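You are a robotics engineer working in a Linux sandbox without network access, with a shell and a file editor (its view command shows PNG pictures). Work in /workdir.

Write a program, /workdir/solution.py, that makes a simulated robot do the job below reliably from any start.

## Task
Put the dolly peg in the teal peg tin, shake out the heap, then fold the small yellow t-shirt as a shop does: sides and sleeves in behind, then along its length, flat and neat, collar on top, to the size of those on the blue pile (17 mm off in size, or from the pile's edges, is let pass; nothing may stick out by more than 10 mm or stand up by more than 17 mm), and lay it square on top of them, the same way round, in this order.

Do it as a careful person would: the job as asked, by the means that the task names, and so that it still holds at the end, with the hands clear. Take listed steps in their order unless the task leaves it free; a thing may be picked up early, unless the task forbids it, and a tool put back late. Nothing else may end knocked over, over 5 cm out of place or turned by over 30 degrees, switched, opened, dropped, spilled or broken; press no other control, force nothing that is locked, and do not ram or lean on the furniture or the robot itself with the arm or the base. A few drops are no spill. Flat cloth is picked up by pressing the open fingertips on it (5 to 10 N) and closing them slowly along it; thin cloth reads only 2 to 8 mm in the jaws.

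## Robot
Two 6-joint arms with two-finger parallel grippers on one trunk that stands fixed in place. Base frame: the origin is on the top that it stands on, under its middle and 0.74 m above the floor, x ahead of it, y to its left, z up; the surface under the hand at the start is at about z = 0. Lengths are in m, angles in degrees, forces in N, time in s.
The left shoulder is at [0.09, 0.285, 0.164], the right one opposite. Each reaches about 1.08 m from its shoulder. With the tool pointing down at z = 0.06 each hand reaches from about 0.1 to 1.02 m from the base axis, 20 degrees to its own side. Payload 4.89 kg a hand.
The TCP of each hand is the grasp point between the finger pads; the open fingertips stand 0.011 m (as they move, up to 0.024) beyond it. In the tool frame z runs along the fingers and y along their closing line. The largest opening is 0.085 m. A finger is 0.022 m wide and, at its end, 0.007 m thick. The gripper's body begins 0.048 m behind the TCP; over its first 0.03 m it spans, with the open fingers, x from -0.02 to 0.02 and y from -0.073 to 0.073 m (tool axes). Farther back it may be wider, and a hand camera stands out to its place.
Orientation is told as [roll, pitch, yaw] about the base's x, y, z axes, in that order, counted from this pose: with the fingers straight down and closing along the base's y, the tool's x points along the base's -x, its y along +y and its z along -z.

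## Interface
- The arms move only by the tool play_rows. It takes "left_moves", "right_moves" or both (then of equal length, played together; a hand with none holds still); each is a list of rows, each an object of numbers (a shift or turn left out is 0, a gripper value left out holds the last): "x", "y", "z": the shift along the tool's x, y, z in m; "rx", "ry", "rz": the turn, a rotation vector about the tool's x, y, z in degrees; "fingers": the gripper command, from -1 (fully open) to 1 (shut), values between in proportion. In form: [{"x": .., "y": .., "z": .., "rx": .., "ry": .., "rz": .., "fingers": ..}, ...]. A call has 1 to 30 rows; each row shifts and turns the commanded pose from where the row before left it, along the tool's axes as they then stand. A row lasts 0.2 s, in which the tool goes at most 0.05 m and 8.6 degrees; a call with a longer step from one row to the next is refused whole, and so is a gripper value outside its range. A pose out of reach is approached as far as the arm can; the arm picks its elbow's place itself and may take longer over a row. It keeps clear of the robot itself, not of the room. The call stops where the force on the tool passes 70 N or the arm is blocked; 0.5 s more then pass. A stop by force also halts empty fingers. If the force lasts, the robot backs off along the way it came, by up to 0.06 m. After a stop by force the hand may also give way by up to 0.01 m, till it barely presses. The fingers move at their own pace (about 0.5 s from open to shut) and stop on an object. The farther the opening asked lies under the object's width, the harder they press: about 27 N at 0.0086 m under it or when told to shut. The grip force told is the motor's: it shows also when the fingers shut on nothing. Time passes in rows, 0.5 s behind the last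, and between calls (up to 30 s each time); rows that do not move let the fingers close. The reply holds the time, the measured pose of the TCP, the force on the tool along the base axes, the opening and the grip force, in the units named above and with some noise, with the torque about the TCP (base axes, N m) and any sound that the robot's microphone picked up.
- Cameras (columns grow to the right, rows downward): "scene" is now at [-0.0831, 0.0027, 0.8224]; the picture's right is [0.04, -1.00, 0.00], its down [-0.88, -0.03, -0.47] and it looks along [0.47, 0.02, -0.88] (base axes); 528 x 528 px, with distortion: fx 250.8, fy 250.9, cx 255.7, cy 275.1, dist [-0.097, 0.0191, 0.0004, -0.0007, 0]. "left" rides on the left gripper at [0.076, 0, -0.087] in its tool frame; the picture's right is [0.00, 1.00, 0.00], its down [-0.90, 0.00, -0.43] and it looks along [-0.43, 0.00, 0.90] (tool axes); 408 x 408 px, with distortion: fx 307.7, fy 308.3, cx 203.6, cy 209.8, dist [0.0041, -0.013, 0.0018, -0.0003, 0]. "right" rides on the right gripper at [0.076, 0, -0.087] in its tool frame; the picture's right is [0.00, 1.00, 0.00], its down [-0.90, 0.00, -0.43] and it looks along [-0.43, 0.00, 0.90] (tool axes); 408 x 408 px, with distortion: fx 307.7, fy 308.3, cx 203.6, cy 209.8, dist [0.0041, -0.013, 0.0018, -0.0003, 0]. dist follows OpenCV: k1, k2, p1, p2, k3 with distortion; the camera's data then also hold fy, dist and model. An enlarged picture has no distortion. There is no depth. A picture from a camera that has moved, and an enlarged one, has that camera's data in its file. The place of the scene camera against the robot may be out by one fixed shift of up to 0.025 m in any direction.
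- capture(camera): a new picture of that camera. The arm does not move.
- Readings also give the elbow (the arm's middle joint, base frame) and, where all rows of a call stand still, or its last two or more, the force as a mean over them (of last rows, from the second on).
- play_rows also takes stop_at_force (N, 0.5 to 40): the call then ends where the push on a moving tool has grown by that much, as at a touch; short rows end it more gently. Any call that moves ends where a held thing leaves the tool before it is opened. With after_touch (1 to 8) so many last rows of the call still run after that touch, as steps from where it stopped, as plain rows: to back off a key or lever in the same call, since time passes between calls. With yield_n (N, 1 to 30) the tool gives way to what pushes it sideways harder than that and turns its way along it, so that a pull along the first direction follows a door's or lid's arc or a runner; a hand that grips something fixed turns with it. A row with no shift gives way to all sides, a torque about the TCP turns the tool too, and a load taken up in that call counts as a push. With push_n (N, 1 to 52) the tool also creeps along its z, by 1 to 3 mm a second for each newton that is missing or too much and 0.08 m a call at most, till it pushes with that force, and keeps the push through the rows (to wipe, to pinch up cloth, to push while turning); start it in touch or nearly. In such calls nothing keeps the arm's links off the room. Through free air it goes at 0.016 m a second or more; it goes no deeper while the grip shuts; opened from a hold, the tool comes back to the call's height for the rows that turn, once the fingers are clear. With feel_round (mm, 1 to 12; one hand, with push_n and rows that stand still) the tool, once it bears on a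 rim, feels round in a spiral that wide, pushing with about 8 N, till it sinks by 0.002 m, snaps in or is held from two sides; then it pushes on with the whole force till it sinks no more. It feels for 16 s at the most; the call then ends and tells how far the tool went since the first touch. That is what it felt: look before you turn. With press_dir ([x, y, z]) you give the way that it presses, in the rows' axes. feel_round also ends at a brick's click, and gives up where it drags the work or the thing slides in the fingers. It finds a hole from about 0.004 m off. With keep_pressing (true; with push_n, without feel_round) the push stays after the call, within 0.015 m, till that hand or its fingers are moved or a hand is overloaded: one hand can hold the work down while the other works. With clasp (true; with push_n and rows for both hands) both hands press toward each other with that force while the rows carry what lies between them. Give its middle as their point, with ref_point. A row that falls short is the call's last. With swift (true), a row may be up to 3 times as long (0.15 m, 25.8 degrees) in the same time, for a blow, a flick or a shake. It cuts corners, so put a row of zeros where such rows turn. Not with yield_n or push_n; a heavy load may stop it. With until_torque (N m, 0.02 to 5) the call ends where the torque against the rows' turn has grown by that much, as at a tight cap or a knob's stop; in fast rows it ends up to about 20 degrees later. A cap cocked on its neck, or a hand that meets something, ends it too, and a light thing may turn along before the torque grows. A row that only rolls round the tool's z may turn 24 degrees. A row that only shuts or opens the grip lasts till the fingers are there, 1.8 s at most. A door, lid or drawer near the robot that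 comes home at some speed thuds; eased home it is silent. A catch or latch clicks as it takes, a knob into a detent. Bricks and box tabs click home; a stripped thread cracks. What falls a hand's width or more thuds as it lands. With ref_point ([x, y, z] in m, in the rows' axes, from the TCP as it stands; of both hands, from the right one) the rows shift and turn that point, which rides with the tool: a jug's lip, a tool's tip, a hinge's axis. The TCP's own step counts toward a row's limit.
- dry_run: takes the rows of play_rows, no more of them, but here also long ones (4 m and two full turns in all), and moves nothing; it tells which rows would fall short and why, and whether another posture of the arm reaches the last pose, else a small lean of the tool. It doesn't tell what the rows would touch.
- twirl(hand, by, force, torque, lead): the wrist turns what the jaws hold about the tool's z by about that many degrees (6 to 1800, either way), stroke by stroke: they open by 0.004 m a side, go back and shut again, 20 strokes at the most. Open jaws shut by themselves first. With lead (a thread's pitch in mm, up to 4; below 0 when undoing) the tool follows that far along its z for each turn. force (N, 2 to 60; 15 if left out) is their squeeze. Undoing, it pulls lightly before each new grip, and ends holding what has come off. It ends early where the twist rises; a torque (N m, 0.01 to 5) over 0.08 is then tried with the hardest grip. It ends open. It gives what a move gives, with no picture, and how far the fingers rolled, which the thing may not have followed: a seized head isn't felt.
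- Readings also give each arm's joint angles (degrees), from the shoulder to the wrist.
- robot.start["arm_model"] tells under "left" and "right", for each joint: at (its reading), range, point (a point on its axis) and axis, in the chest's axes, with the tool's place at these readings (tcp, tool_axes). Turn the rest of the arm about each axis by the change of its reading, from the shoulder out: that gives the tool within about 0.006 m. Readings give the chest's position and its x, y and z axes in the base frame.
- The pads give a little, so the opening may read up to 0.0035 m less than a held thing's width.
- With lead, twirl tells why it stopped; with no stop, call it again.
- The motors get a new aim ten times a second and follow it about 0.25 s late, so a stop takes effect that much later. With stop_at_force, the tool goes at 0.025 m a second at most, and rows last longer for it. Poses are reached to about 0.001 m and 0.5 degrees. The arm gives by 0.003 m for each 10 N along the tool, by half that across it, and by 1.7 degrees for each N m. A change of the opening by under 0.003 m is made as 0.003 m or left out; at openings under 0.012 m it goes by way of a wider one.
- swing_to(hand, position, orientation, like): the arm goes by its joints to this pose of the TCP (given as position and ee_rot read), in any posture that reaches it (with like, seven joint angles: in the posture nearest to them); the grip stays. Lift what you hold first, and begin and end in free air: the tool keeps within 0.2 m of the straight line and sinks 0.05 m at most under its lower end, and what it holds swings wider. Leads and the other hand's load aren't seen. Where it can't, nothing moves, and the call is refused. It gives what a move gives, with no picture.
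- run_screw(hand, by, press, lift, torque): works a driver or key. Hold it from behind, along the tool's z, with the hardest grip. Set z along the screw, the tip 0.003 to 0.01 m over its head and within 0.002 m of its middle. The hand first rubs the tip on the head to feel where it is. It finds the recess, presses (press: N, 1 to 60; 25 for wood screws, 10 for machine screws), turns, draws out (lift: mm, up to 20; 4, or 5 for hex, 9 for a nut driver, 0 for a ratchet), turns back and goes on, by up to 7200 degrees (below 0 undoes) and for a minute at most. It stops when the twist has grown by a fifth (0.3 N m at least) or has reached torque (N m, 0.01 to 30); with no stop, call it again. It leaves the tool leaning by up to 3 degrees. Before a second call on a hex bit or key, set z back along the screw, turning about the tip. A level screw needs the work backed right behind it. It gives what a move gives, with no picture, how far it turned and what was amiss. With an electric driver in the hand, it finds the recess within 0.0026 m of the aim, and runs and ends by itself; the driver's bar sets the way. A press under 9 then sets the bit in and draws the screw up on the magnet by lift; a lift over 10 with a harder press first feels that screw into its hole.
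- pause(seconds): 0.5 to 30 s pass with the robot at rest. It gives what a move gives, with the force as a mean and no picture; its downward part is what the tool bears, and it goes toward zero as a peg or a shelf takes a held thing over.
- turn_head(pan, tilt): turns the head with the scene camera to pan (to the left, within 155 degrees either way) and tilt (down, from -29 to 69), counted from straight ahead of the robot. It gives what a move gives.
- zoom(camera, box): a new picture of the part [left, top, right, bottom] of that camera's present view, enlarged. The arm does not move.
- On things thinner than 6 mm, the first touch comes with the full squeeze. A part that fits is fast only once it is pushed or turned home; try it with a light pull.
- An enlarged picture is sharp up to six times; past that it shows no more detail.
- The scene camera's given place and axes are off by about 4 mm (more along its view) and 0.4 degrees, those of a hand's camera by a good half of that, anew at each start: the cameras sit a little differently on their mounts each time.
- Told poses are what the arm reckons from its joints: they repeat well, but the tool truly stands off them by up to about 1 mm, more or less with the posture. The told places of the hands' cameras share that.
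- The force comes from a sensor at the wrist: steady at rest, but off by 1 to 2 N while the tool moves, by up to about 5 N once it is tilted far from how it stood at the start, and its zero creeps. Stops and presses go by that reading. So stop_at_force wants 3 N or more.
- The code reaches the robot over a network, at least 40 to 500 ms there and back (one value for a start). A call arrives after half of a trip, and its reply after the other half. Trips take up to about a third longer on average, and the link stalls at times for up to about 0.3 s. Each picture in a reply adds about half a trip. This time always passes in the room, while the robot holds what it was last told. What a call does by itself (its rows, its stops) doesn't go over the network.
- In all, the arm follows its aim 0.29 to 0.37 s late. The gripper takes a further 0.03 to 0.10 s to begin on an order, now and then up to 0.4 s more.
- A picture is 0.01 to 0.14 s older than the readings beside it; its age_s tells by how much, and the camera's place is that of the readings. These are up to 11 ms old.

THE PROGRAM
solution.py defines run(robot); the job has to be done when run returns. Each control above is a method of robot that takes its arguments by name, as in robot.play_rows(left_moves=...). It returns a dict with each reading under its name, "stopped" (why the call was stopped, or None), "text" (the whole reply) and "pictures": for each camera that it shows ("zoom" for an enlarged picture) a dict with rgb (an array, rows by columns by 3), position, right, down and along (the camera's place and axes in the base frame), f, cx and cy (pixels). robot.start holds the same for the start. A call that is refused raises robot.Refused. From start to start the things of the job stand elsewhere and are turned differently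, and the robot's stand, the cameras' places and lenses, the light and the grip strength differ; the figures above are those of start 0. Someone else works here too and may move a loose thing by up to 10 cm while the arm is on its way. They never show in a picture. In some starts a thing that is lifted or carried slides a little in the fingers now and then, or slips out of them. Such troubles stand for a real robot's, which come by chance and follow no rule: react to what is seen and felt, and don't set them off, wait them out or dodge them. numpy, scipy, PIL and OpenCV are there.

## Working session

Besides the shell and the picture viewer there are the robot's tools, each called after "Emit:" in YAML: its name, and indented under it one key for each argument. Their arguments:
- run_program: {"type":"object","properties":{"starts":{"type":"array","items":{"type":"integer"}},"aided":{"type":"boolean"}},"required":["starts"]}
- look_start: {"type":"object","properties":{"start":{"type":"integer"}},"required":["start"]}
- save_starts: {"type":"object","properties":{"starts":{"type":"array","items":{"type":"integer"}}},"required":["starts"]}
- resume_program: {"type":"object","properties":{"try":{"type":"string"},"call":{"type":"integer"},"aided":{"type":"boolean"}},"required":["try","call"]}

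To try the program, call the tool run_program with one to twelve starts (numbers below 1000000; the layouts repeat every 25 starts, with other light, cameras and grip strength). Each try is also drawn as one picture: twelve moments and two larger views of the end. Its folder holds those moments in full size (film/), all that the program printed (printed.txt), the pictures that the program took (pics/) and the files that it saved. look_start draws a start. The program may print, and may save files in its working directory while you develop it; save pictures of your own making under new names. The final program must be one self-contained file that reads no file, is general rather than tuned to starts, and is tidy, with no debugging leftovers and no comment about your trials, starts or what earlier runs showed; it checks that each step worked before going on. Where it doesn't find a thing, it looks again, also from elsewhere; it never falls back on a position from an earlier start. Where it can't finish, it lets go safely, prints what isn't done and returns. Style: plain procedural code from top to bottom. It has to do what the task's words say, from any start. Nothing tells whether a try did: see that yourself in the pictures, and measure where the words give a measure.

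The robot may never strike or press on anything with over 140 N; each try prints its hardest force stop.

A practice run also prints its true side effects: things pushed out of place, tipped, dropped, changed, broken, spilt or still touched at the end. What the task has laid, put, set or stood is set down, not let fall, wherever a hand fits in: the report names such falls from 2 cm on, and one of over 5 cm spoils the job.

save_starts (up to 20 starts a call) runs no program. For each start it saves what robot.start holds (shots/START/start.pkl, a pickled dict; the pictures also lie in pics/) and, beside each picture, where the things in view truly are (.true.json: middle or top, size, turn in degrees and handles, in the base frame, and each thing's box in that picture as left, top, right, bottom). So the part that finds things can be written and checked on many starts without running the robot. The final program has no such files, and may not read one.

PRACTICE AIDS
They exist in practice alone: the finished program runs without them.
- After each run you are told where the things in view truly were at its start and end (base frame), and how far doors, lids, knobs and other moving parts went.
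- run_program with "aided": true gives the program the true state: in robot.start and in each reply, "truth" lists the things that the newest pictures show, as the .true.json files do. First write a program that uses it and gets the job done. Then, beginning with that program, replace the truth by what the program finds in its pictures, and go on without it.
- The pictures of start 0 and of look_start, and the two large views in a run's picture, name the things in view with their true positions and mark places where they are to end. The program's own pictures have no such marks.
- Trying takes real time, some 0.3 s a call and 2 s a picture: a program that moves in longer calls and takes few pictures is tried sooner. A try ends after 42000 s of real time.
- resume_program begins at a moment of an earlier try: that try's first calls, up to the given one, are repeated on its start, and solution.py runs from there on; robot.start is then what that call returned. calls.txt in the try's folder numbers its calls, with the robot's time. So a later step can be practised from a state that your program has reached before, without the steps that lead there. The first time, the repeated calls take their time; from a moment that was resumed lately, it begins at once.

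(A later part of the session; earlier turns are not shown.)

```bash
cd /workdir && cat p4_cloth.py
```

```text
# ---------------------------------------------------------------- handling cloth

LENGTH = 0.428          # of the shirt, from the tips of the collar to the hem
HALF_BODY = 0.153
HALF_SHIRT = [(0.012, 0.012), (0.033, 0.008), (0.052, 0.0), (0.064, 0.013), (0.133, 0.045), (0.19, 0.08),
              (0.243, 0.12), (0.19, 0.195), (HALF_BODY, 0.183), (HALF_BODY, LENGTH)]
FOLDED_WIDTH, FOLDED_LENGTH = 0.189, 0.229
HALF_STRIP = HALF_SHIRT[:4] + [(FOLDED_WIDTH / 2, 0.027), (FOLDED_WIDTH / 2, LENGTH)]
HALF_PACKET = HALF_STRIP[:5] + [(FOLDED_WIDTH / 2, FOLDED_LENGTH)]
SHIRT, STRIP, PACKET = (rim(joined(half, half)) for half in (HALF_SHIRT, HALF_STRIP, HALF_PACKET))
FOLDED_ONCE = {1: rim(joined(HALF_STRIP, HALF_SHIRT)), -1: rim(joined(HALF_SHIRT, HALF_STRIP))}
SPREAD = rim(np.array([(-0.03, -0.04), (0.27, 0.09), (0.27, 0.34), (-0.03, 0.47)]))
FINGER_ROOM = np.array([(-0.15, 0.026), (-0.15, 0.066), (-0.145, 0.125), (-0.15, 0.39), (-0.15, 0.435), (0.29, 0.105), (0.29, 0.135),
                        (0.19, 0.41), (0.095, -0.03), (-0.095, -0.03), (0.09, 0.46), (-0.09, 0.46)])
PILE_TOP = 0.042
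AIRY = np.array([0.47, 0.0])        # over the free middle of the table
OVERVIEW = (0.445, 0.0), 0.63, 18


def holds(hand):
    return opening(hand) > 0.0012


def check_hold(*hands):
    if not all(holds(hand) for hand in hands):
        raise Trouble('the cloth is not in the fingers')


def slide_of(s, still):
    """How far the hand goes along its closing line as it shuts, so that the finger toward that direction stands still."""
    return 0.5 * s[6] * np.round(tool_axes(s)[:2, 1] @ still)


def poised(s, still, thickness):
    """The open hand just over the cloth, before a pinch that is to end at the stance."""
    line, start = tool_axes(s)[:, 1], s.copy()
    start[:3] += [0, 0, max(thickness, (s[6] + 0.007) * abs(line[2])) + 0.005] - slide_of(s, still) * line
    return start


def pinch(robot, grips, others=None, thickness=0.003, least=0.0012, curl=0):
    """Presses the open fingertips on the cloth and closes them along it, till each hand has at least so much of it.

    A grip is a stance and a direction: the finger on that side stays on the stance's place and the other one
    comes to it, so that the cloth on that side is not pulled along. With no direction both fingers move."""
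    travel(robot, {**(others or {}), **{hand: poised(*grip, thickness) for hand, grip in grips.items()}})
    for attempt in range(3):
        rows = {}
        for hand, (s, still) in grips.items():
            miss = tool_axes(s).T @ (poised(s, still, thickness) - standing(hand))[:3] + [0, 0, 0.005]
            slide = {'y': float(slide_of(s, still) / 4)}
            rows[hand] = [dict(zip('xyz', miss.tolist())), {'z': 0.0}, {'z': 0.0}, {'z': 0.0}, slide]
            closing = row_between(s, varied(s, lean=s[4:6] + curl / 3 * still)) + [0, slide['y'], 0, 0, 0, 0]
            rows[hand] += [dict(as_row(closing), fingers=fingers(s[6] * part)) for part in (0.75, 0.5, 0.25)] + [{'fingers': 1.0}]
        stopped = play(robot, rows, push_n=7)['stopped']
        for hand, (s, _) in grips.items():
            NOW['aim'][hand] = varied(s, width=0)
        move(robot, {hand: [varied(s, z=s[2] + 0.012, width=0)] for hand, (s, _) in grips.items()})
        say('GRIP', attempt, least, [(hand, round(s[6], 3), opening(hand)) for hand, (s, _) in grips.items()])
        grips = {hand: (varied(s, s[:2] + 0.004 * still, width=s[6] + 0.008), still)
                 for hand, (s, still) in grips.items() if stopped or opening(hand) < least}
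        if not grips:
            return
        starts = {hand: poised(*grip, thickness) for hand, grip in grips.items()}
        move(robot, {hand: [varied(standing(hand), z=s[2] - 0.004, width=0.02), varied(s, z=s[2] - 0.004), s] for hand, s in starts.items()})
    raise Trouble('the fingers do not get hold of the cloth')


def spot_within(mask, corner):
    return corner + 0.018 * inward_from(mask, corner)


def survey(robot, others=None):
    """Picture of the work place from above, with the shirt's mask; the room round it is noted."""
    travel(robot, {'left': viewpoint(*OVERVIEW), **(others or {})})
    pic = picture(robot, 'left')
    mask = shirt_mask(top_view(pic))
    NOW['room'] = free_room(pic, mask)
    return pic, mask


def shake(robot, stances):
    bobs = (-0.08, -0.08, 0.01, 0.01, -0.08, -0.08, 0, 0)
    move(robot, {hand: [varied(s, z=s[2] + bob) for bob in bobs] for hand, s in stances.items()}, step=0.14, swift=True)


def find_shirt(robot):
    """The place where the shirt is widest, with its mask."""
    for hand, xy in (('left', (0.2, 0.17)), ('left', (0.42, 0)), ('right', (0.25, -0.25)), ('right', (0.45, -0.4)), ('left', (0.4, 0.35))):
        travel(robot, {hand: viewpoint(xy, 0.52, 8)})
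        mask = shirt_mask(top_view(picture(robot, hand), 0.03))
        if area(mask) > 0.008:
            depth = ndimage.distance_transform_edt(mask)
            cells = np.argwhere(depth > 0.6 * depth.max())
            return to_xy(cells[np.argmin(np.linalg.norm(cells - cells.mean(0), axis=1))])
    raise Trouble('the shirt is nowhere to be seen')


def hoist(robot):
    """Takes the top of the heap, shakes it out and trails it over the free part of the table."""
    spot = find_shirt(robot)
    say('HEAP', spot.round(3))
    hand, rise, fall = ('left', (0.5, 0.14), (0.52, -0.3)) if spot[1] > -0.05 else ('right', (0.53, -0.3), (0.52, 0.14))
    travel(robot, {hand: stance(spot, 0.1 if hand == 'right' else 0.08, 0, 0.04)}, 0.14)
    for z in (0.07, 0.052, 0.034, 0):
        move(robot, {hand: [stance(spot, z, 0, 0.04)]}, stop_at_force=3)
        if NOW['reply']['stopped'] or not z:
            pinch(robot, {hand: (varied(standing(hand), width=0.04), np.zeros(2))})
        else:
            move(robot, {hand: [stance(spot, z, 0, 0)]})
        if holds(hand):
            break
    high, end = stance(rise, 0.47, 0, 0), stance(fall, 0.012, 0, 0)
    move(robot, {hand: [stance(spot + 0.04 * unit(AIRY - spot), 0.26 if hand == 'left' else 0.4, 0, 0), high]})
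    shake(robot, {hand: high})
    check_hold(hand)
    move(robot, {hand: [end, varied(end, width=0.05)]})


def bar(middle, z, line, lean=(0.0, 0.0), splay=0.0):
    """The taut line between the hands: its middle, height, direction to the left hand, and how the hands lean."""
    return np.array([middle[0], middle[1], z, line, lean[0], lean[1], splay], float)


def end_of(b, hand, span):
    pitch, roll = SIDE[hand] * b[6] - b[4:6] @ heading(b[3]), b[4:6] @ heading(b[3] + 90)
    return leaning(b[:2] + SIDE[hand] * span / 2 * heading(b[3]), b[2] + 0.011 * np.sin(np.radians(abs(pitch))), b[3], pitch, roll, 0)


def ways_along(route, span, turns=None):
    return turned({hand: [end_of(b, hand, span) for b in route] for hand in HANDS}, turns or dict.fromkeys(HANDS, 0))


def turned(ways, turns):
    return {hand: [varied(s, yaw=s[3] + turns[hand]) for s in way] for hand, way in ways.items()}


def easy_turns(ways):
    """Turns of the hands against the line that point their cameras apart, if the wrists allow it."""
    turns = {'left': 180, 'right': 0}
    for hand, way in turned(ways, turns).items():
        rolls = np.unwrap([wrist_roll(hand, s) for s in way], period=360)
        turns[hand] += 180 * (np.abs(rolls).max() > 160)
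    return turns


def clearance(s):
    """How far the fingers and the camera are from the other things on the table, as far as they are low enough to meet them."""
    jaws = [(x, y * (s[6] / 2 + out), -back) for x in (-0.011, 0.011) for y in (-1, 1) for out, back in ((0.007, 0), (0.02, 0.04), (0.03, 0.06))]
    spots = s[:3] + np.array(jaws + [(0.105, y, -0.085) for y in (-0.025, 0.025)]) @ tool_axes(s).T
    room = np.where(spots[:, 2] > 0.048, 1, value_at(NOW['room'], spots[:, :2])[:, 0])
    return room.min() if spots[-2:, 2].min() > 0.008 else -1


def all_in_reach(robot, ways, width=0.04, still=(0, 0)):
    """Whether the hands can pinch at the start of their ways and follow them, clear of the other things."""
    ways = {hand: over(hand, poised(varied(way[0], width=width), still, 0)) + way for hand, way in ways.items()}
    say('   clear', [round(min(clearance(s) for s in way[2:]), 3) for way in ways.values()])
    return all(clearance(s) > -0.009 for way in ways.values() for s in way[2:]) and in_reach(robot, ways)


def line_between(spots):
    gap = spots['left'] - spots['right']
    return (spots['left'] + spots['right']) / 2, (bearing(gap) + 90) % 360 - 90, np.linalg.norm(gap)


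def left_first(a, b):
    """Whether the first of two spots is the one for the left hand."""
    outward = sum(unit((a + b) / 2 - [0.06, 0.42 * side]) for side in (1, -1))
    return wrapped(bearing(a - b) - bearing(outward)) > 0


def shared_out(pair, to_left):
    return dict(zip(HANDS, pair if to_left else pair[::-1]))


def places(points, angles, ample, handled, beside=()):
    """For each direction of the collar the pose in which the cloth's points have most room, the best first.

    The handled points are kept within the reach of both arms; the points beside it are where fingers will go."""
    middles = np.stack(np.mgrid[0.36:0.62:0.005, -0.2:0.18:0.005], -1).reshape(-1, 2)
    found = []
    for rank, angle in enumerate(angles):
        necks, frame = middles + LENGTH / 2 * heading(angle), frame_of((0, 0, angle))
        clear = value_at(NOW['room'], necks[:, None] + points @ frame).min((1, 2))
        for point in beside:
            clear = np.minimum(clear, value_at(NOW['room'], necks + point @ frame)[:, 0])
        reach = np.linalg.norm(np.abs(necks[:, None] + handled @ frame) - [0.06, -0.42], axis=2).max(1)
        scores = np.minimum(clear, ample) - 0.05 * np.linalg.norm(middles - AIRY, axis=1) - 0.002 * rank - 0.3 * np.maximum(reach - 0.785, 0)
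        if clear[np.argmax(scores)] > -0.01:
            found.append((scores.max(), np.r_[necks[np.argmax(scores)], angle]))
    say('places', [(round(s, 3), p.round(2).tolist()) for s, p in found])
    return [pose for _, pose in sorted(found, key=lambda f: -f[0])]


def stroked(way, onward, length=0.036):
    """The way, and then: the fingers open, stroke the cloth that they held out flat, and rise."""
    last = varied(way[-1], width=0.03)
    away = varied(last, last[:2] + length * onward, last[2] + 0.001, lean=last[4:6] - onward * (onward @ last[4:6]))
    return way + [last, last, away, varied(away, z=away[2] + 0.04)]


def put_down(robot, ways, step):
    """Follows ways that end with open fingers, and makes sure that the cloth was held until they opened."""
    held = sum(s[6] == 0 for s in ways['left'])
    move(robot, {hand: way[:held] for hand, way in ways.items()}, step=step)
    check_hold(*HANDS)
    move(robot, {hand: way[held:] for hand, way in ways.items()}, step=0.025)


def plan_trail(robot, spots, layings, depth, longest, leans):
    """The first of the layings that the arms can do, with the routes of the line between the hands up and down.

    A laying is the shirt's pose to be, the line's middle at the end and the way that it goes."""
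    middle, line, _ = line_between(spots)
    for target, end, onward in layings:
        rise = [bar(middle, z, line) for z in (0.0, 0.06)] + [bar((middle + AIRY) / 2, 0.65 * depth, line)]
        rise += [bar(AIRY, depth + 0.01, angle) for angle in np.linspace(line, target[2], 2 + int(abs(line - target[2]) // 35))[1:]]
        for lean in leans:
            path = ((depth + 0.02, depth, 25), (depth - 0.08, depth - 0.11, 25), (0.015, 0.028, lean), (0, 0.028, lean), (0, 0.012, lean))
            fall = [bar(end - back * onward, z, target[2], -by * onward) for back, z, by in path]
            turns = easy_turns(ways_along(rise + fall, longest))
            ways = ways_along(rise[:1] + rise[2:] + fall[:2] + fall[-1:], longest + 0.01, turns)
            if all_in_reach(robot, {hand: stroked(way, onward, 0.055) for hand, way in ways.items()}):
                return target, onward, rise, fall, turns
    raise Trouble('the hands cannot reach all the way with the shirt')


def trail_out(robot, spots, layings, depth, longest=None, leans=(25, 8), holding=None):
    """Pinches the shirt at two spots, lifts it by the line between them and trails it out on the table.

    It hangs so deep; where a longest span is given it is drawn taut first. A hand may be holding its spot already."""
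    span = line_between(spots)[2]
    target, onward, rise, fall, turns = plan_trail(robot, spots, layings, depth, longest or span, leans)
    width, least = (0.04, 0.0012) if longest else (0.046, 0.0027)
    grips = {hand: (varied(way[0], width=width), np.zeros(2)) for hand, way in ways_along(rise, span, turns).items() if hand not in (holding or {})}
    pinch(robot, grips, holding, least=least)
    move(robot, ways_along(rise[1:], span, turns))
    check_hold(*HANDS)
    if longest:
        move(robot, ways_along(rise[-1:], longest + 0.04, turns), step=0.005, stop_at_force=3)
        span = np.linalg.norm((standing('left') - standing('right'))[:2]) - 0.01
    else:
        span += 0.004
    snap(robot, 'hang')
    put_down(robot, {hand: stroked(way, onward, 0.045) for hand, way in ways_along(fall, span, turns).items()}, 0.045)
    return target


def spread(robot, mask, corner, hang_first):
    """Lays the shirt out between a corner and the end farthest from it; tells whether it was hung out by that corner first."""
    far = farthest(corners_of(mask), [corner])
    pair, holding = (spot_within(mask, far), spot_within(mask, corner)), None
    if np.linalg.norm(far - corner) > 0.43 and not hang_first:
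        spots = shared_out(pair, left_first(*pair))
    else:
        grip = stance(pair[1], 0, easy_yaw('right', pair[1], bearing(pair[1] - corner)), 0.04)
        pinch(robot, {'right': (grip, np.zeros(2))})
        high, held = stance((0.47, 0.09), 0.53, 90, 0, (12, 15)), stance((0.55, -0.53), 0.05, 90, 0)
        move(robot, {'right': [varied(grip, (grip[:2] + high[:2]) / 2, 0.22, width=0), high, varied(high, (0.515, 0.03), 0.5), held]})
        check_hold('right')
        holding = {'right': held}
        pic, mask = survey(robot, holding)
        spots = {'left': spot_within(mask, farthest(outline(mask), [held[:2]])), 'right': held[:2]}
        keep('trail', top_view(pic), [spots['left']])
    targets = places(SPREAD[0][::6], (148, 142, 154, 135), 0.02, np.array([(0.15, LENGTH / 2)]))
    trail_out(robot, spots, [(t, on_table(t, (0, LENGTH / 2)), -frame_of(t)[0]) for t in targets], 0.29, 0.49, (5,), holding)
    return holding is not None


def hem_corner(pose, mask, side):
    edge = outline(mask)
    return edge[np.argmax(on_shirt(pose, edge) @ [side, 1])]


def lay_open(robot, pose, mask, side, flip):
    """Lifts the shirt by the shoulder and the hem's corner of one side and trails it out, turned over if asked."""
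    edge = outline(mask)
    top = edge[np.argmin(np.linalg.norm(edge - on_table(pose, (side * 0.133, 0.045)), axis=1))]
    spots = {'left': top + 0.018 * frame_of(pose)[1], 'right': spot_within(mask, hem_corner(pose, mask, side))}
    held = -side if flip else side
    points = SHIRT[0][held * SHIRT[0][:, 0] < 0.18][::6]
    targets = places(points, (110, 100, 120, 90, 130, 80), 0.04, np.array([(0, LENGTH / 2)]))
    trail_out(robot, spots, [(t, on_table(t, (held * 0.128, 0.235)), held * frame_of(t)[0]) for t in targets], 0.385, 0.38)


def fold_first_side(robot, pose, mask, side):
    """Lifts the open shirt, front up, along one fold, so that this side drops behind, and trails it out front down."""
    half = FOLDED_WIDTH / 2 - 0.0025
    corner = on_shirt(pose, hem_corner(pose, mask, side))
    spots = {'left': on_table(pose, (side * half, 0.046)), 'right': on_table(pose, corner - [side * (HALF_BODY - half + 0.007), 0.015])}
    targets = places(FOLDED_ONCE[-side][0][::6], (125, 135, 115, 145, 105, 155), 0.025, STRIP[0][::6], FINGER_ROOM * [side, 1])
    return trail_out(robot, spots, [(t, on_table(t, (-side * (half - 0.02), 0.229)), -side * frame_of(t)[0]) for t in targets], 0.335)


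def fold_over(robot, edges, goals, inward, width, gap, thickness, landing, least, curl=0):
    """Takes two places on the cloth's edge from outside and carries them over to their goals.

    The outer fingers begin a gap beyond the edge; the thickness is the cloth's there, the landing its height at the goals."""
    to_left = left_first(*edges)
    line = bearing(inward) + 90 * np.sign(wrapped(bearing(edges[0] - edges[1]) - bearing(inward))) * (1 if to_left else -1)
    tilt = np.degrees(thickness / width)
    splays = (0, 10, 18) if np.linalg.norm(edges[0] - edges[1]) > 0.2 else (6, 12, 18, 26)
    for splay, heel in sorted(((splay, heel) for splay in splays for heel in (0, 8, -8, 16, -16)), key=lambda c: c[0] + abs(c[1])):
        ways = {}
        for hand, (edge, goal) in shared_out(list(zip(edges, goals)), to_left).items():
            start, end = edge + (width - gap) * inward, goal - (width - gap) * inward
            radius = np.linalg.norm(end - start) / 2
            arc = ((0, 0, tilt), (0.05, 0.25 * radius + 0.008, tilt), (0.5, 0.85 * radius + landing / 2, 0),
                   (0.9, 0.25 * radius + landing + 0.006, -25), (1, landing + 0.008, -25))
            route = [bar(start + part * (end - start), z, line, lean * inward + heel * heading(line), splay) for part, z, lean in arc]
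            ways[hand] = stroked([end_of(b, hand, 0) for b in route], inward)
        ways = turned(ways, easy_turns(ways))
        if all_in_reach(robot, ways, width + 0.016, inward):
            break
    else:
        raise Trouble('the hands cannot reach all the way through the fold')
    say('splay', splay, 'heel', heel)
    pinch(robot, {hand: (varied(way[0], width=width), inward) for hand, way in ways.items()}, thickness=thickness, least=least, curl=curl)
    snap(robot, 'pinched')
    put_down(robot, {hand: way[1:] for hand, way in ways.items()}, 0.03)


def edges_of(pose, mask, levels, axis=1):
    """Least and greatest u of the cloth at each level of v; with axis 0 the other way round."""
    uv = on_shirt(pose, outline(mask))
    found = [uv[np.abs(uv[:, axis] - level) < 0.004, 1 - axis] for level in levels]
    return np.array([(f.min(), f.max()) if len(f) else (np.nan, np.nan) for f in found])


def fold_second_side(robot, pose, mask, side):
    """Folds the open side over by its sleeve and its hem's corner, to the pile's width from the first fold."""
    levels = np.arange(0.05, 0.41, 0.02)
    first = np.polyfit(levels, edges_of(pose, mask, levels)[:, int(side < 0)], 1)
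    uv = on_shirt(pose, outline(mask))
    corner = on_shirt(pose, hem_corner(pose, mask, side))
    hem = corner[1] - 0.016
    spots = np.array([uv[np.argmax(side * uv[:, 0])], (edges_of(pose, mask, [hem])[0, int(side > 0)], hem)])
    creases = np.polyval(first, spots[:, 1]) + side * (FOLDED_WIDTH - np.array([0.009, 0.02]))
    goals = np.c_[2 * creases - spots[:, 0] + side * 0.004, spots[:, 1]]
    say('spots', spots.round(3).tolist(), 'goals', goals.round(3).tolist())
    fold_over(robot, on_table(pose, spots), on_table(pose, goals), -side * frame_of(pose)[0], 0.028, 0.004, 0.003, 0.006, 0.0012)


def fold_hem_up(robot, pose, mask):
    """Folds the strip along its length: the hem goes to just below the shoulders."""
    sides = edges_of(pose, mask, [LENGTH - 0.03])[0]
    across = sides + [0.02, -0.02]
    middle = edges_of(pose, mask, [0.05, 0.07, 0.09]).mean()
    spots = np.c_[across, edges_of(pose, mask, across, 0)[:, 1]]
    goals = np.c_[across - across.mean() + middle, [0.043, 0.043]]
    say('spots', spots.round(3).tolist(), 'goals', goals.round(3).tolist())
    fold_over(robot, on_table(pose, spots), on_table(pose, goals), -frame_of(pose)[1], 0.044, 0.005, 0.005, 0.01, 0.0027, 12)


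def shoulder_gap(s, xy):
    """How far the place lies before the axis of the right arm's shoulder when its hand is at the stance."""
    return (xy - [0.06, -0.42]) @ heading(arm_heading('right', s))


def lay_on_pile(robot, pose, mask, pile):
    """Lifts the folded shirt by its shoulders and its hem together and trails it onto the pile, which turns its front up.

    The fold is dragged a little all the way down, so that neither layer is left slack, and the shoulders are stroked out.
    While they are far back the hands heel over, which turns the right arm's shoulder away from the hanging cloth."""
    across = edges_of(pose, mask, [0.05, 0.07]).mean(0) + [0.02, -0.02]
    top, length = edges_of(pose, mask, across, 0)[:, 0].mean(), edges_of(pose, mask, across * 0.7, 0)[:, 1].mean()
    width, thickness = np.clip(0.066 + 1.7 * (length - top - 0.225), 0.062, 0.08), 0.009
    level, down, tilt = top - 0.006 + width, frame_of(pose)[1], np.degrees(thickness / width)
    line, last_line, end = pose[2] % 360 - 90, pile[2] + 90, level - 0.011 + (0.234 - length) / 2
    say('across', across.round(3), 'level %.3f length %.3f width %.3f' % (level, length, width))
    carry = [(on_table(pose, (across.mean(), v)), z, line, lean, 0)
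             for v, z, lean in ((level, 0, tilt), (level + 0.01, 0.04, tilt), (length - 0.02, 0.19, 0))]
    carry += [(AIRY - [0.05, 0.04], 0.26, (line + last_line) / 2, 0, 0), (on_table(pile, (0, 0)), 0.26, last_line, -10, 0.6)]
    path = [(0.17, 0.2, 32, 1)] * 3 + [(0.18, 0.166, 35, 1), (0.128, 0.152, 40, 0.8), (0.08, 0.126, 44, 0.4), (0.045, 0.095, 48, 0),
                                      (0.016, 0.06, 48, 0), (0, 0.024, 48, 0)]
    stroke = [(0, 0.024, 48, 0)] * 2 + [(-0.02, 0.021, 36, 0), (-width - 0.004, 0.014, 20, 0), (-width - 0.014, 0.07, 20, 0)]
    options = []
    for heel, splay, most in itertools.product((0, 10, 18, 26, 34), (6, 12, 18), (0.18, 0.165, 0.15)):
        steps = carry + [(on_table(pile, (-0.0002 * part * heel, end + min(back, most))), PILE_TOP + z, last_line, -lean, part)
                         for back, z, lean, part in path + stroke]
        route = [bar(xy, z, angle, lean * heading(angle - 90) - part * heel * heading(angle), splay) for xy, z, angle, lean, part in steps]
        ways = ways_along(route, np.ptp(across) + 0.004)
        for hand, way in ways.items():
            way[-5:] = [varied(end_of(b, hand, np.ptp(across) + more), width=0.024) for b, more in zip(route[-5:], (0.004, 0.004, 0.006, 0.012, 0.012))]
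        gap = shoulder_gap(ways['right'][8], on_table(pile, (FOLDED_WIDTH / 2, end + most)))
        options.append((heel + splay + 1000 * (max(0.078 - gap, 0) - 1.5 * most), ways))
    for _, ways in sorted(options, key=lambda option: option[0]):
        ways = turned(ways, easy_turns(ways))
        if all_in_reach(robot, {hand: [way[k] for k in (0, 2, 3, 4, 8, 10, 13, 18)] for hand, way in ways.items()}, width + 0.016, down):
            break
    else:
        raise Trouble('the hands cannot reach all the way to the pile')
    say('cost %.1f' % (_ + 270), 'lean', ways['right'][8][4:6].round())
    pinch(robot, {hand: (varied(way[0], width=width), down) for hand, way in ways.items()}, thickness=thickness, least=0.0045)
    move(robot, {hand: way[1:5] for hand, way in ways.items()}, step=0.04)
    check_hold(*HANDS)
    snap(robot, 'carry'); tr()
    put_down(robot, {hand: way[5:] for hand, way in ways.items()}, 0.03)


def pat(robot, middle, spots):
    """Presses the cloth on the pile down at those places, or as near as the hand gets; it leans away from the robot."""
    travel(robot, {'right': leaning(middle, 0.1, 45, 24, 0, 0.026)})
    for spot in spots:
        for part, (yaw, pitch) in itertools.product((1, 0.85), ((45, 20), (30, 28), (60, 28), (45, 36))):
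            down = leaning(middle + part * (spot - middle), PILE_TOP + 0.009 + 0.0002 * pitch, yaw, pitch, 0, 0.026)
            up = varied(down, z=0.1)
            if in_reach(robot, {'right': [up, down, up]}):
                say('pat', part, yaw, pitch)
                move(robot, {'right': [up, up] + [down] * 4 + [up]}, step=0.03)
                break
```

```bash
cd /workdir && cat p3_shirt.py p5_peg.py
```

```text
def true_mount(camera, pic, seen, truly):
    """Notes the turn of the camera on its mount that explains why a point was seen elsewhere than it is."""
    axes = np.array([pic[name] for name in ('right', 'down', 'along')])
    rays = [axes @ unit(np.r_[xy, 0] - pic['position']) for xy in (truly, seen)]
    NOW['mount'][camera] = Rotation.from_rotvec(np.cross(*rays)).as_matrix() @ NOW['mount'].get(camera, np.eye(3))


def true_camera(robot, pic, mask):
    """Sees the shirt from the same place with the camera upside down: half of the difference is the mount's error."""
    seen = to_xy(np.argwhere(mask)).mean(0)
    move(robot, {'left': [viewpoint(*OVERVIEW, True)]})
    middle = (seen + to_xy(np.argwhere(shirt_mask(top_view(picture(robot, 'left'))))).mean(0)) / 2
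    say('MOUNT', (middle - seen).round(4))
    if np.linalg.norm(middle - seen) < 0.012:
        true_mount('left', pic, seen, middle)


def free_room(pic, mask):
    """Map of the distances to the nearest other thing and to the end of the table in view; below zero beyond them."""
    view = top_view(pic)
    bg, gr, light = ratios(view)
    bare = (np.abs(bg - 1) < 0.15) & (np.abs(gr - 1) < 0.1) & (light > 0.45)
    bare = largest(ndimage.binary_closing(bare | grown(mask, 6), iterations=2))
    across = bare.sum(1) * CELL
    beyond = ndimage.binary_opening(view.max(2) == 0, iterations=2)
    beyond[np.argmax(across) + np.argmax(across[np.argmax(across):] < 0.6 * across.max()):] = True
    labels, _ = ndimage.label(~bare & ~grown(beyond, 12))
    things = (labels > 0) & (np.bincount(labels.ravel())[labels] * CELL ** 2 > 0.002)
    scale = 1 + 0.02 / pic['position'][2]       # their tops stand nearer to the camera than they seem to
    things |= ndimage.affine_transform(things, [scale, scale], (1 - scale) * to_cell(pic['position'][:2]), order=0)
    return CELL * np.dstack([ndimage.distance_transform_edt(~m) - ndimage.distance_transform_edt(m) for m in (things, beyond)])


def fitted(shape, mask):
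    """Pose of the shape on the mask, how well each of its points lies and how well all of it does."""
    u, v = np.abs(shape[0]).T
    worth = np.where(v < 0.21, np.where((u < 0.075) & (v < 0.1), 2.0, 1.0), 0.45)
    pose, good = find_pose(shape, rim(outline(mask)), worth)
    return pose, good, good @ worth / worth.sum()


def parts(good, side):
    """How well the parts of the shirt's outline lie, with those of one side."""
    u, v = SHIRT[0].T * [[side], [1]]
    where = {'neck': (np.abs(u) < 0.07) & (v < 0.03), 'hem': (v > 0.425) & (u > 0), 'shoulder': (u > 0.07) & (u < 0.135) & (v < 0.06),
             'sleeve': u > 0.16, 'flank': (u > 0.15) & (v > 0.2) & (v < 0.42)}
    return {name: float(good[points].mean()) for name, points in where.items()}


def front_shows(pic, pose):
    """Whether the seam of a deep neckline runs below the back of the collar."""
    uv = np.stack(np.mgrid[-90:90, 0:110], -1) / 1000
    px = project(pic, np.dstack([on_table(pose, uv), np.full(uv.shape[:2], 0.004)]))
    shade = np.log(cv2.remap(np.ascontiguousarray(pic['rgb']), px[..., 0], px[..., 1], cv2.INTER_LINEAR)[..., :2].sum(2) + 10.0)
    uu, mixed, vv = (ndimage.gaussian_filter(shade - shade.mean(), 1.3, order) for order in ((2, 0), (1, 1), (0, 2)))
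    grain = np.median(np.abs(uu[40:140, 35:]) + np.abs(vv[40:140, 35:]))
    shift, half, depth, skew = (a.reshape(-1, 1) for a in np.mgrid[-8:9:2, 45:66:3, 30:90:1.5, -12:13:4])
    t = np.linspace(-0.85, 0.85, 60)
    drop = (1 - t ** 2) ** 0.7
    u, v = 90 + shift + half * t + skew * drop, 14 + depth * drop
    du, dv = np.gradient(u, axis=1), np.gradient(v, axis=1)
    i, j = np.round(u).astype(int), np.round(v).astype(int)
    dark = (uu[i, j] * dv ** 2 - 2 * mixed[i, j] * du * dv + vv[i, j] * du ** 2) / (du ** 2 + dv ** 2) / grain
    seam = np.clip(dark, -1, 5).reshape(-1, 3, 20).mean(2).min(1).max()
    say('SEAM %.2f' % seam)
    return seam > 1.2


def side_to_take(pose, good, score, mask):
    """The side whose shoulder and hem's corner both lie free, or 0; the collar has to lie toward the left hand."""
    found = [(0, 0)]
    for side in (1, -1):
        fit, corner = parts(good, side), on_shirt(pose, hem_corner(pose, mask, side)) * [side, 1]
        known = score > 0.42 or score > 0.36 and fit['neck'] > 0.4
        if known and -15 < wrapped(pose[2]) < 165 and 0.04 < corner[0] < 0.22 and 0.3 < corner[1] < 0.47:
            found.append((fit['shoulder'] + fit['sleeve'], side))
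    return max(found)[1]


def look_at(robot, hand, xy, size, z, shift=0.0, reverse=False):
    """Enlarged picture of a square of that size from nearly straight above, and the table's colour in it."""
    height = min(size + 0.1, 0.62)
    slant = max(0, np.degrees(np.arctan((xy[0] - 0.25 - 0.3 * (0.95 - height)) / height)))
    travel(robot, {hand: viewpoint(xy + [0, shift], height, slant, reverse)})
    pic = picture(robot, hand)
    return close_up(robot, hand, pic, np.r_[xy, z], size), table_white(top_view(pic))


def relief(pics, xy, base):
    """Heights of those places over the base: where two pictures taken side by side show the same there, else 0."""
    greys = [np.log(pic['rgb'][..., :2].sum(2, dtype=np.float32) + 10) for pic in pics]
    weaves = [ndimage.gaussian_filter(grey, 1) - ndimage.gaussian_filter(grey, (1, 5)) for grey in greys]
    weaves = [np.clip(weave, -0.015, 0.015) for weave in weaves]
    levels, match = np.arange(-0.004, 0.07, 0.001), []
    for z in levels:
        pixels = [project(pic, np.dstack([xy, np.full(xy.shape[:2], base + z)])) for pic in pics]
        a, b = (cv2.remap(weave, px[..., 0], px[..., 1], cv2.INTER_LINEAR) for weave, px in zip(weaves, pixels))
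        ab, aa, bb = (cv2.GaussianBlur(product, (0, 0), 2) for product in (a * b, a * a, b * b))
        match.append(cv2.GaussianBlur(ab / np.sqrt(aa * bb + 1e-12), (0, 0), 2.5))
    return np.where(np.max(match, 0) > 0.6, levels[np.argmax(match, 0)], 0)


def misfit(shape, pose, mask):
    """The widest gap between the shirt's outline and the shape's."""
    gaps = spatial.distance.cdist(on_shirt(pose, outline(mask)), shape[0])
    return max(gaps.min(0).max(), gaps.min(1).max())


def find_pile(robot):
    """Pose of the top shirt of the pile: the mean of two views with the camera either way up."""
    for xy in ((0.22, -0.21), (0.3, -0.35), (0.3, -0.05)):
        travel(robot, {'right': viewpoint(xy, 0.48)})
        mask = pile_mask(top_view(picture(robot, 'right'), 0.033), None)
        if area(mask) < 0.02:
            continue
        fits = []
        for reverse in (True, False):
            zoom, white = look_at(robot, 'right', outline(mask).mean(0), 0.32, 0.033, 0, reverse)
            fits.append(fitted(PACKET, pile_mask(top_view(zoom, 0.033), white)))
        change = np.r_[fits[1][0][:2] - fits[0][0][:2], wrapped(fits[1][0][2] - fits[0][0][2])]
        say('PILE', fits[0][0].round(4), change.round(4), fits[0][2], fits[1][2])
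        if min(fit[2] for fit in fits) > 0.6 and (np.abs(change) < [0.015, 0.015, 5]).all():
            pose = fits[0][0] + change / 2
            true_mount('right', zoom, *(on_table(p, (0, FOLDED_LENGTH / 2)) for p in (fits[1][0], pose)))
            return np.r_[pose[:2], wrapped(pose[2])]
    raise Trouble('the blue pile is nowhere to be seen')


# ---------------------------------------------------------------- the peg

PEG_LENGTH, PEG_WIDTH = 0.099, 0.016
PEG_END = 0.036         # from its middle to where its end is gripped
TIN_SIZE, TIN_HEIGHT = np.array([0.075, 0.135]), 0.04
TIN = rim(TIN_SIZE / 2 * [(1, 1), (-1, 1), (-1, -1), (1, -1)])
NEAR_VIEWS = (((0.06, -0.13), 0.4, -10), ((0.08, -0.06), 0.42, -22), ((0.06, -0.2), 0.4, -10), ((0.2, -0.2), 0.55, 0))


def patches(mask, least):
    """The places of the cells of each patch of the mask that has at least that area."""
    labels, _ = ndimage.label(mask)
    return [to_xy(np.argwhere(labels == 1 + k)) for k in np.nonzero(np.bincount(labels.ravel())[1:] * CELL ** 2 > least)[0]]


def wood_patches(pic, z, brightness, least):
    bg, gr, light = ratios(top_view(pic, z))
    wood = ndimage.binary_opening((bg < 0.87) & (bg > 0.5) & (gr < 1.0) & (light > brightness))
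    return patches(ndimage.binary_closing(wood, iterations=2), least)


def teal_places(pic):
    bg, gr, light = ratios(top_view(pic, 0.7 * TIN_HEIGHT))
    teal = ndimage.binary_opening((gr > 1.4) & (bg < 1.12) & (bg > 0.75) & (light > 0.05), iterations=2)
    return np.vstack(patches(teal, 0.0004) + [np.zeros((0, 2))])


def find_peg(pic):
    """Middle and direction of the peg; its size in the picture tells whether it lies on the table or on something."""
    for brightness in (0.4, 0.55, 0.7):
        found = []
        for z, doubt in ((PEG_WIDTH / 2, 0), (PILE_TOP + PEG_WIDTH / 2, 0.006)):
            for points in wood_patches(pic, z, brightness, 0.0007):
                middle, size, angle = cv2.minAreaRect(points.astype(np.float32))
                miss = np.sort(size) + CELL - [PEG_WIDTH, PEG_LENGTH]
                if np.abs(miss).max() < 0.01 and len(points) * CELL ** 2 > 0.65 * size[0] * size[1]:
                    found.append((abs(miss[1]) + doubt, np.r_[middle, z], angle + 90 * (size[1] > size[0])))
        if found:
            return min(found, key=lambda f: f[0])[1:]
    return None


def find_tin(pic):
    """Pose of the tin: its middle and the direction of its length that points to the robot's left."""
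    teal = teal_places(pic)
    if len(teal) * CELL ** 2 < 0.004:
        return None
    pose, good = find_pose(TIN, rim(cv2.convexHull(teal.astype(np.float32))[:, 0].astype(float)), np.ones(len(TIN[0])))
    say('   tin', pose.round(3), good.mean().round(2))
    return np.r_[pose[:2], pose[2] % 180] if good.mean() > 0.5 else None


def share_within(tin, points, margin):
    return (np.abs(on_shirt(tin, points)) < TIN_SIZE / 2 + margin).all(1).mean() if len(points) else 0


def look_for_peg(robot):
    """The tin and the peg; no peg, if it lies in the tin."""
    for view in NEAR_VIEWS:
        travel(robot, {'right': viewpoint(*view)})
        pic = picture(robot, 'right')
        kept(pic, 'near')
        tin = find_tin(pic)
        if tin is None:
            continue
        if any(share_within(tin, points, 0) > 0.95 for points in wood_patches(pic, 0.012, 0.15, 0.0005)):
            return tin, None
        peg = find_peg(pic)
        if peg:
            return tin, peg
    raise Trouble('the peg or its tin is nowhere to be seen')


def carried(grip, rest):
    """The peg's way: out from the mast and the table's edge, and round."""
    out = varied(grip, [max(grip[0], rest[0]) + 0.04, (grip[1] + rest[1]) / 2], 0.11, width=0)
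    return [varied(grip, z=0.1, width=0), out, varied(rest, z=0.1, width=0)]


def plan_for_peg(robot, peg, tin):
    """Stances that hold the peg level on the table and in the tin; the hand leans along it, clear of the robot.

    A peg that lies far back by the mast can be taken by its end only, and is just drawn out from there."""
    along = peg[1] + 180 * (heading(peg[1]) @ [1, -0.3] < 0)
    for pitch, offset in ((22, 0.012), (22, 0.02), (10, 0.02), (0, 0.022), (32, 0.026), (36, PEG_END), (48, PEG_END)):
        grips = [leaning(peg[0][:2] + offset * heading(yaw), peg[0][2] - 0.003 + 0.0002 * abs(roll) + 0.003 * (pitch > 35), yaw, pitch, roll, 0.036)
                 for yaw in (along, along + 180) for roll in (0, 10, -10, 18)]
        rests = [leaning(tin[:2] + offset * heading(yaw), 0.009, yaw, pitch, roll, 0)
                 for yaw in (tin[2], tin[2] + 180) for roll in (0, 10, -10, 18)]
        for grip in grips:
            if in_reach(robot, {'right': [varied(grip, z=0.11), grip]}):
                if offset < PEG_END:
                    ways = [carried(grip, rest) + [rest] for rest in rests]
                else:
                    ways = [[varied(grip, grip[:2] + shift, z) for z in (0.07, grip[2])] for shift in ((0.04, -0.015), (0.01, -0.025)) if peg[0][0] < 0.04]
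                for way in ways:
                    if in_reach(robot, {'right': way}):
                        say('PLAN', pitch, offset, grip.round(3).tolist(), way[-1].round(3).tolist())
                        return grip, way[-1], offset
    raise Trouble('the hand cannot reach the peg and the tin')


def holds_peg():
    return NOW['reply']['right_finger_force'] > 5 and 0.005 < opening('right') < PEG_WIDTH + 0.006


def take_peg(robot, peg, tin):
    """Follows the peg till it lies still under the hand, and grips it."""
    for attempt in range(3):
        grip, rest, offset = plan_for_peg(robot, peg, tin)
        travel(robot, {'right': varied(grip, z=grip[2] + 0.1)})
        expected, peg = peg, find_peg(picture(robot, 'right'))
        say('hover', expected, peg)
        if not peg:
            break
        if np.linalg.norm(peg[0] - expected[0]) < 0.01 and abs(wrapped(2 * (peg[1] - expected[1]))) < 12:
            grip[:3] += peg[0] - expected[0]
            move(robot, {'right': [varied(grip, z=max(grip[2], TIN_HEIGHT) + 0.01)]})
            move(robot, {'right': [grip]}, stop_at_force=5)
            move(robot, {'right': [varied(standing('right'), width=0)]})
            if holds_peg():
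                return grip, rest, offset
            break
    raise Trouble('the peg is not in the fingers')


def allow_for_slide(pic, rest, offset):
    """The stance shifted by as much as the end of the peg shows it to have slid in the fingers."""
    hand = standing('right')
    line = np.r_[hand[:2], bearing(-np.cross(tool_axes(hand)[:, 1], [0, 0, -1]))]
    uv = on_shirt(line, np.vstack(wood_patches(pic, hand[2] + 0.003, 0.15, 0.00004) + [np.zeros((0, 2))]))
    reach = uv[np.abs(uv[:, 0]) < 0.009, 1]
    slide = reach.max() - PEG_LENGTH / 2 - offset if len(reach) else 0
    say('slide %.3f' % slide, line.round(3))
    return varied(rest, rest[:2] + np.clip(slide, -0.06, 0.025) * heading(line[2]))


def set_peg_down(robot, rest, anyway):
    """Lowers the peg till it is there or touches something, and lets it go if it is there."""
    move(robot, {'right': [varied(rest, z=0.07, width=0)]})
    move(robot, {'right': [varied(rest, width=0)]}, stop_at_force=3)
    free = varied(standing('right'), width=0.028)
    if anyway or free[2] < rest[2] + 0.01:
        move(robot, {'right': [free, free, varied(free, z=0.11)]}, step=0.025)


def carry_peg(robot, tin, grip, rest, offset):
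    """Lays the held peg in the tin; where the tin has gone or the peg does not go in, it is laid back."""
    move(robot, {'right': carried(grip, rest)}, step=0.03)
    pic = picture(robot, 'right')
    kept(pic, 'overtin')
    if share_within(tin, teal_places(pic), 0.012) > 0.93:
        set_peg_down(robot, allow_for_slide(pic, rest, offset), False)
    if holds_peg():
        move(robot, {'right': [varied(standing('right'), z=0.1)] + carried(grip, rest)[1::-1]}, step=0.03)
        set_peg_down(robot, allow_for_slide(picture(robot, 'right'), grip, offset), True)


def put_peg_away(robot):
    for attempt in range(7):
        tin, peg = look_for_peg(robot)
        if not peg:
            return
        try:
            grip, rest, offset = take_peg(robot, peg, tin)
            if offset < PEG_END:
                carry_peg(robot, tin, grip, rest, offset)
            else:
                set_peg_down(robot, rest, True)
        except Trouble as trouble:
            say('TROUBLE', trouble)
            print('Putting the peg away: %s.' % trouble)
            if holds_peg():
                set_peg_down(robot, varied(standing('right'), z=0.006), True)
    raise Trouble('the peg is not in the tin')
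```

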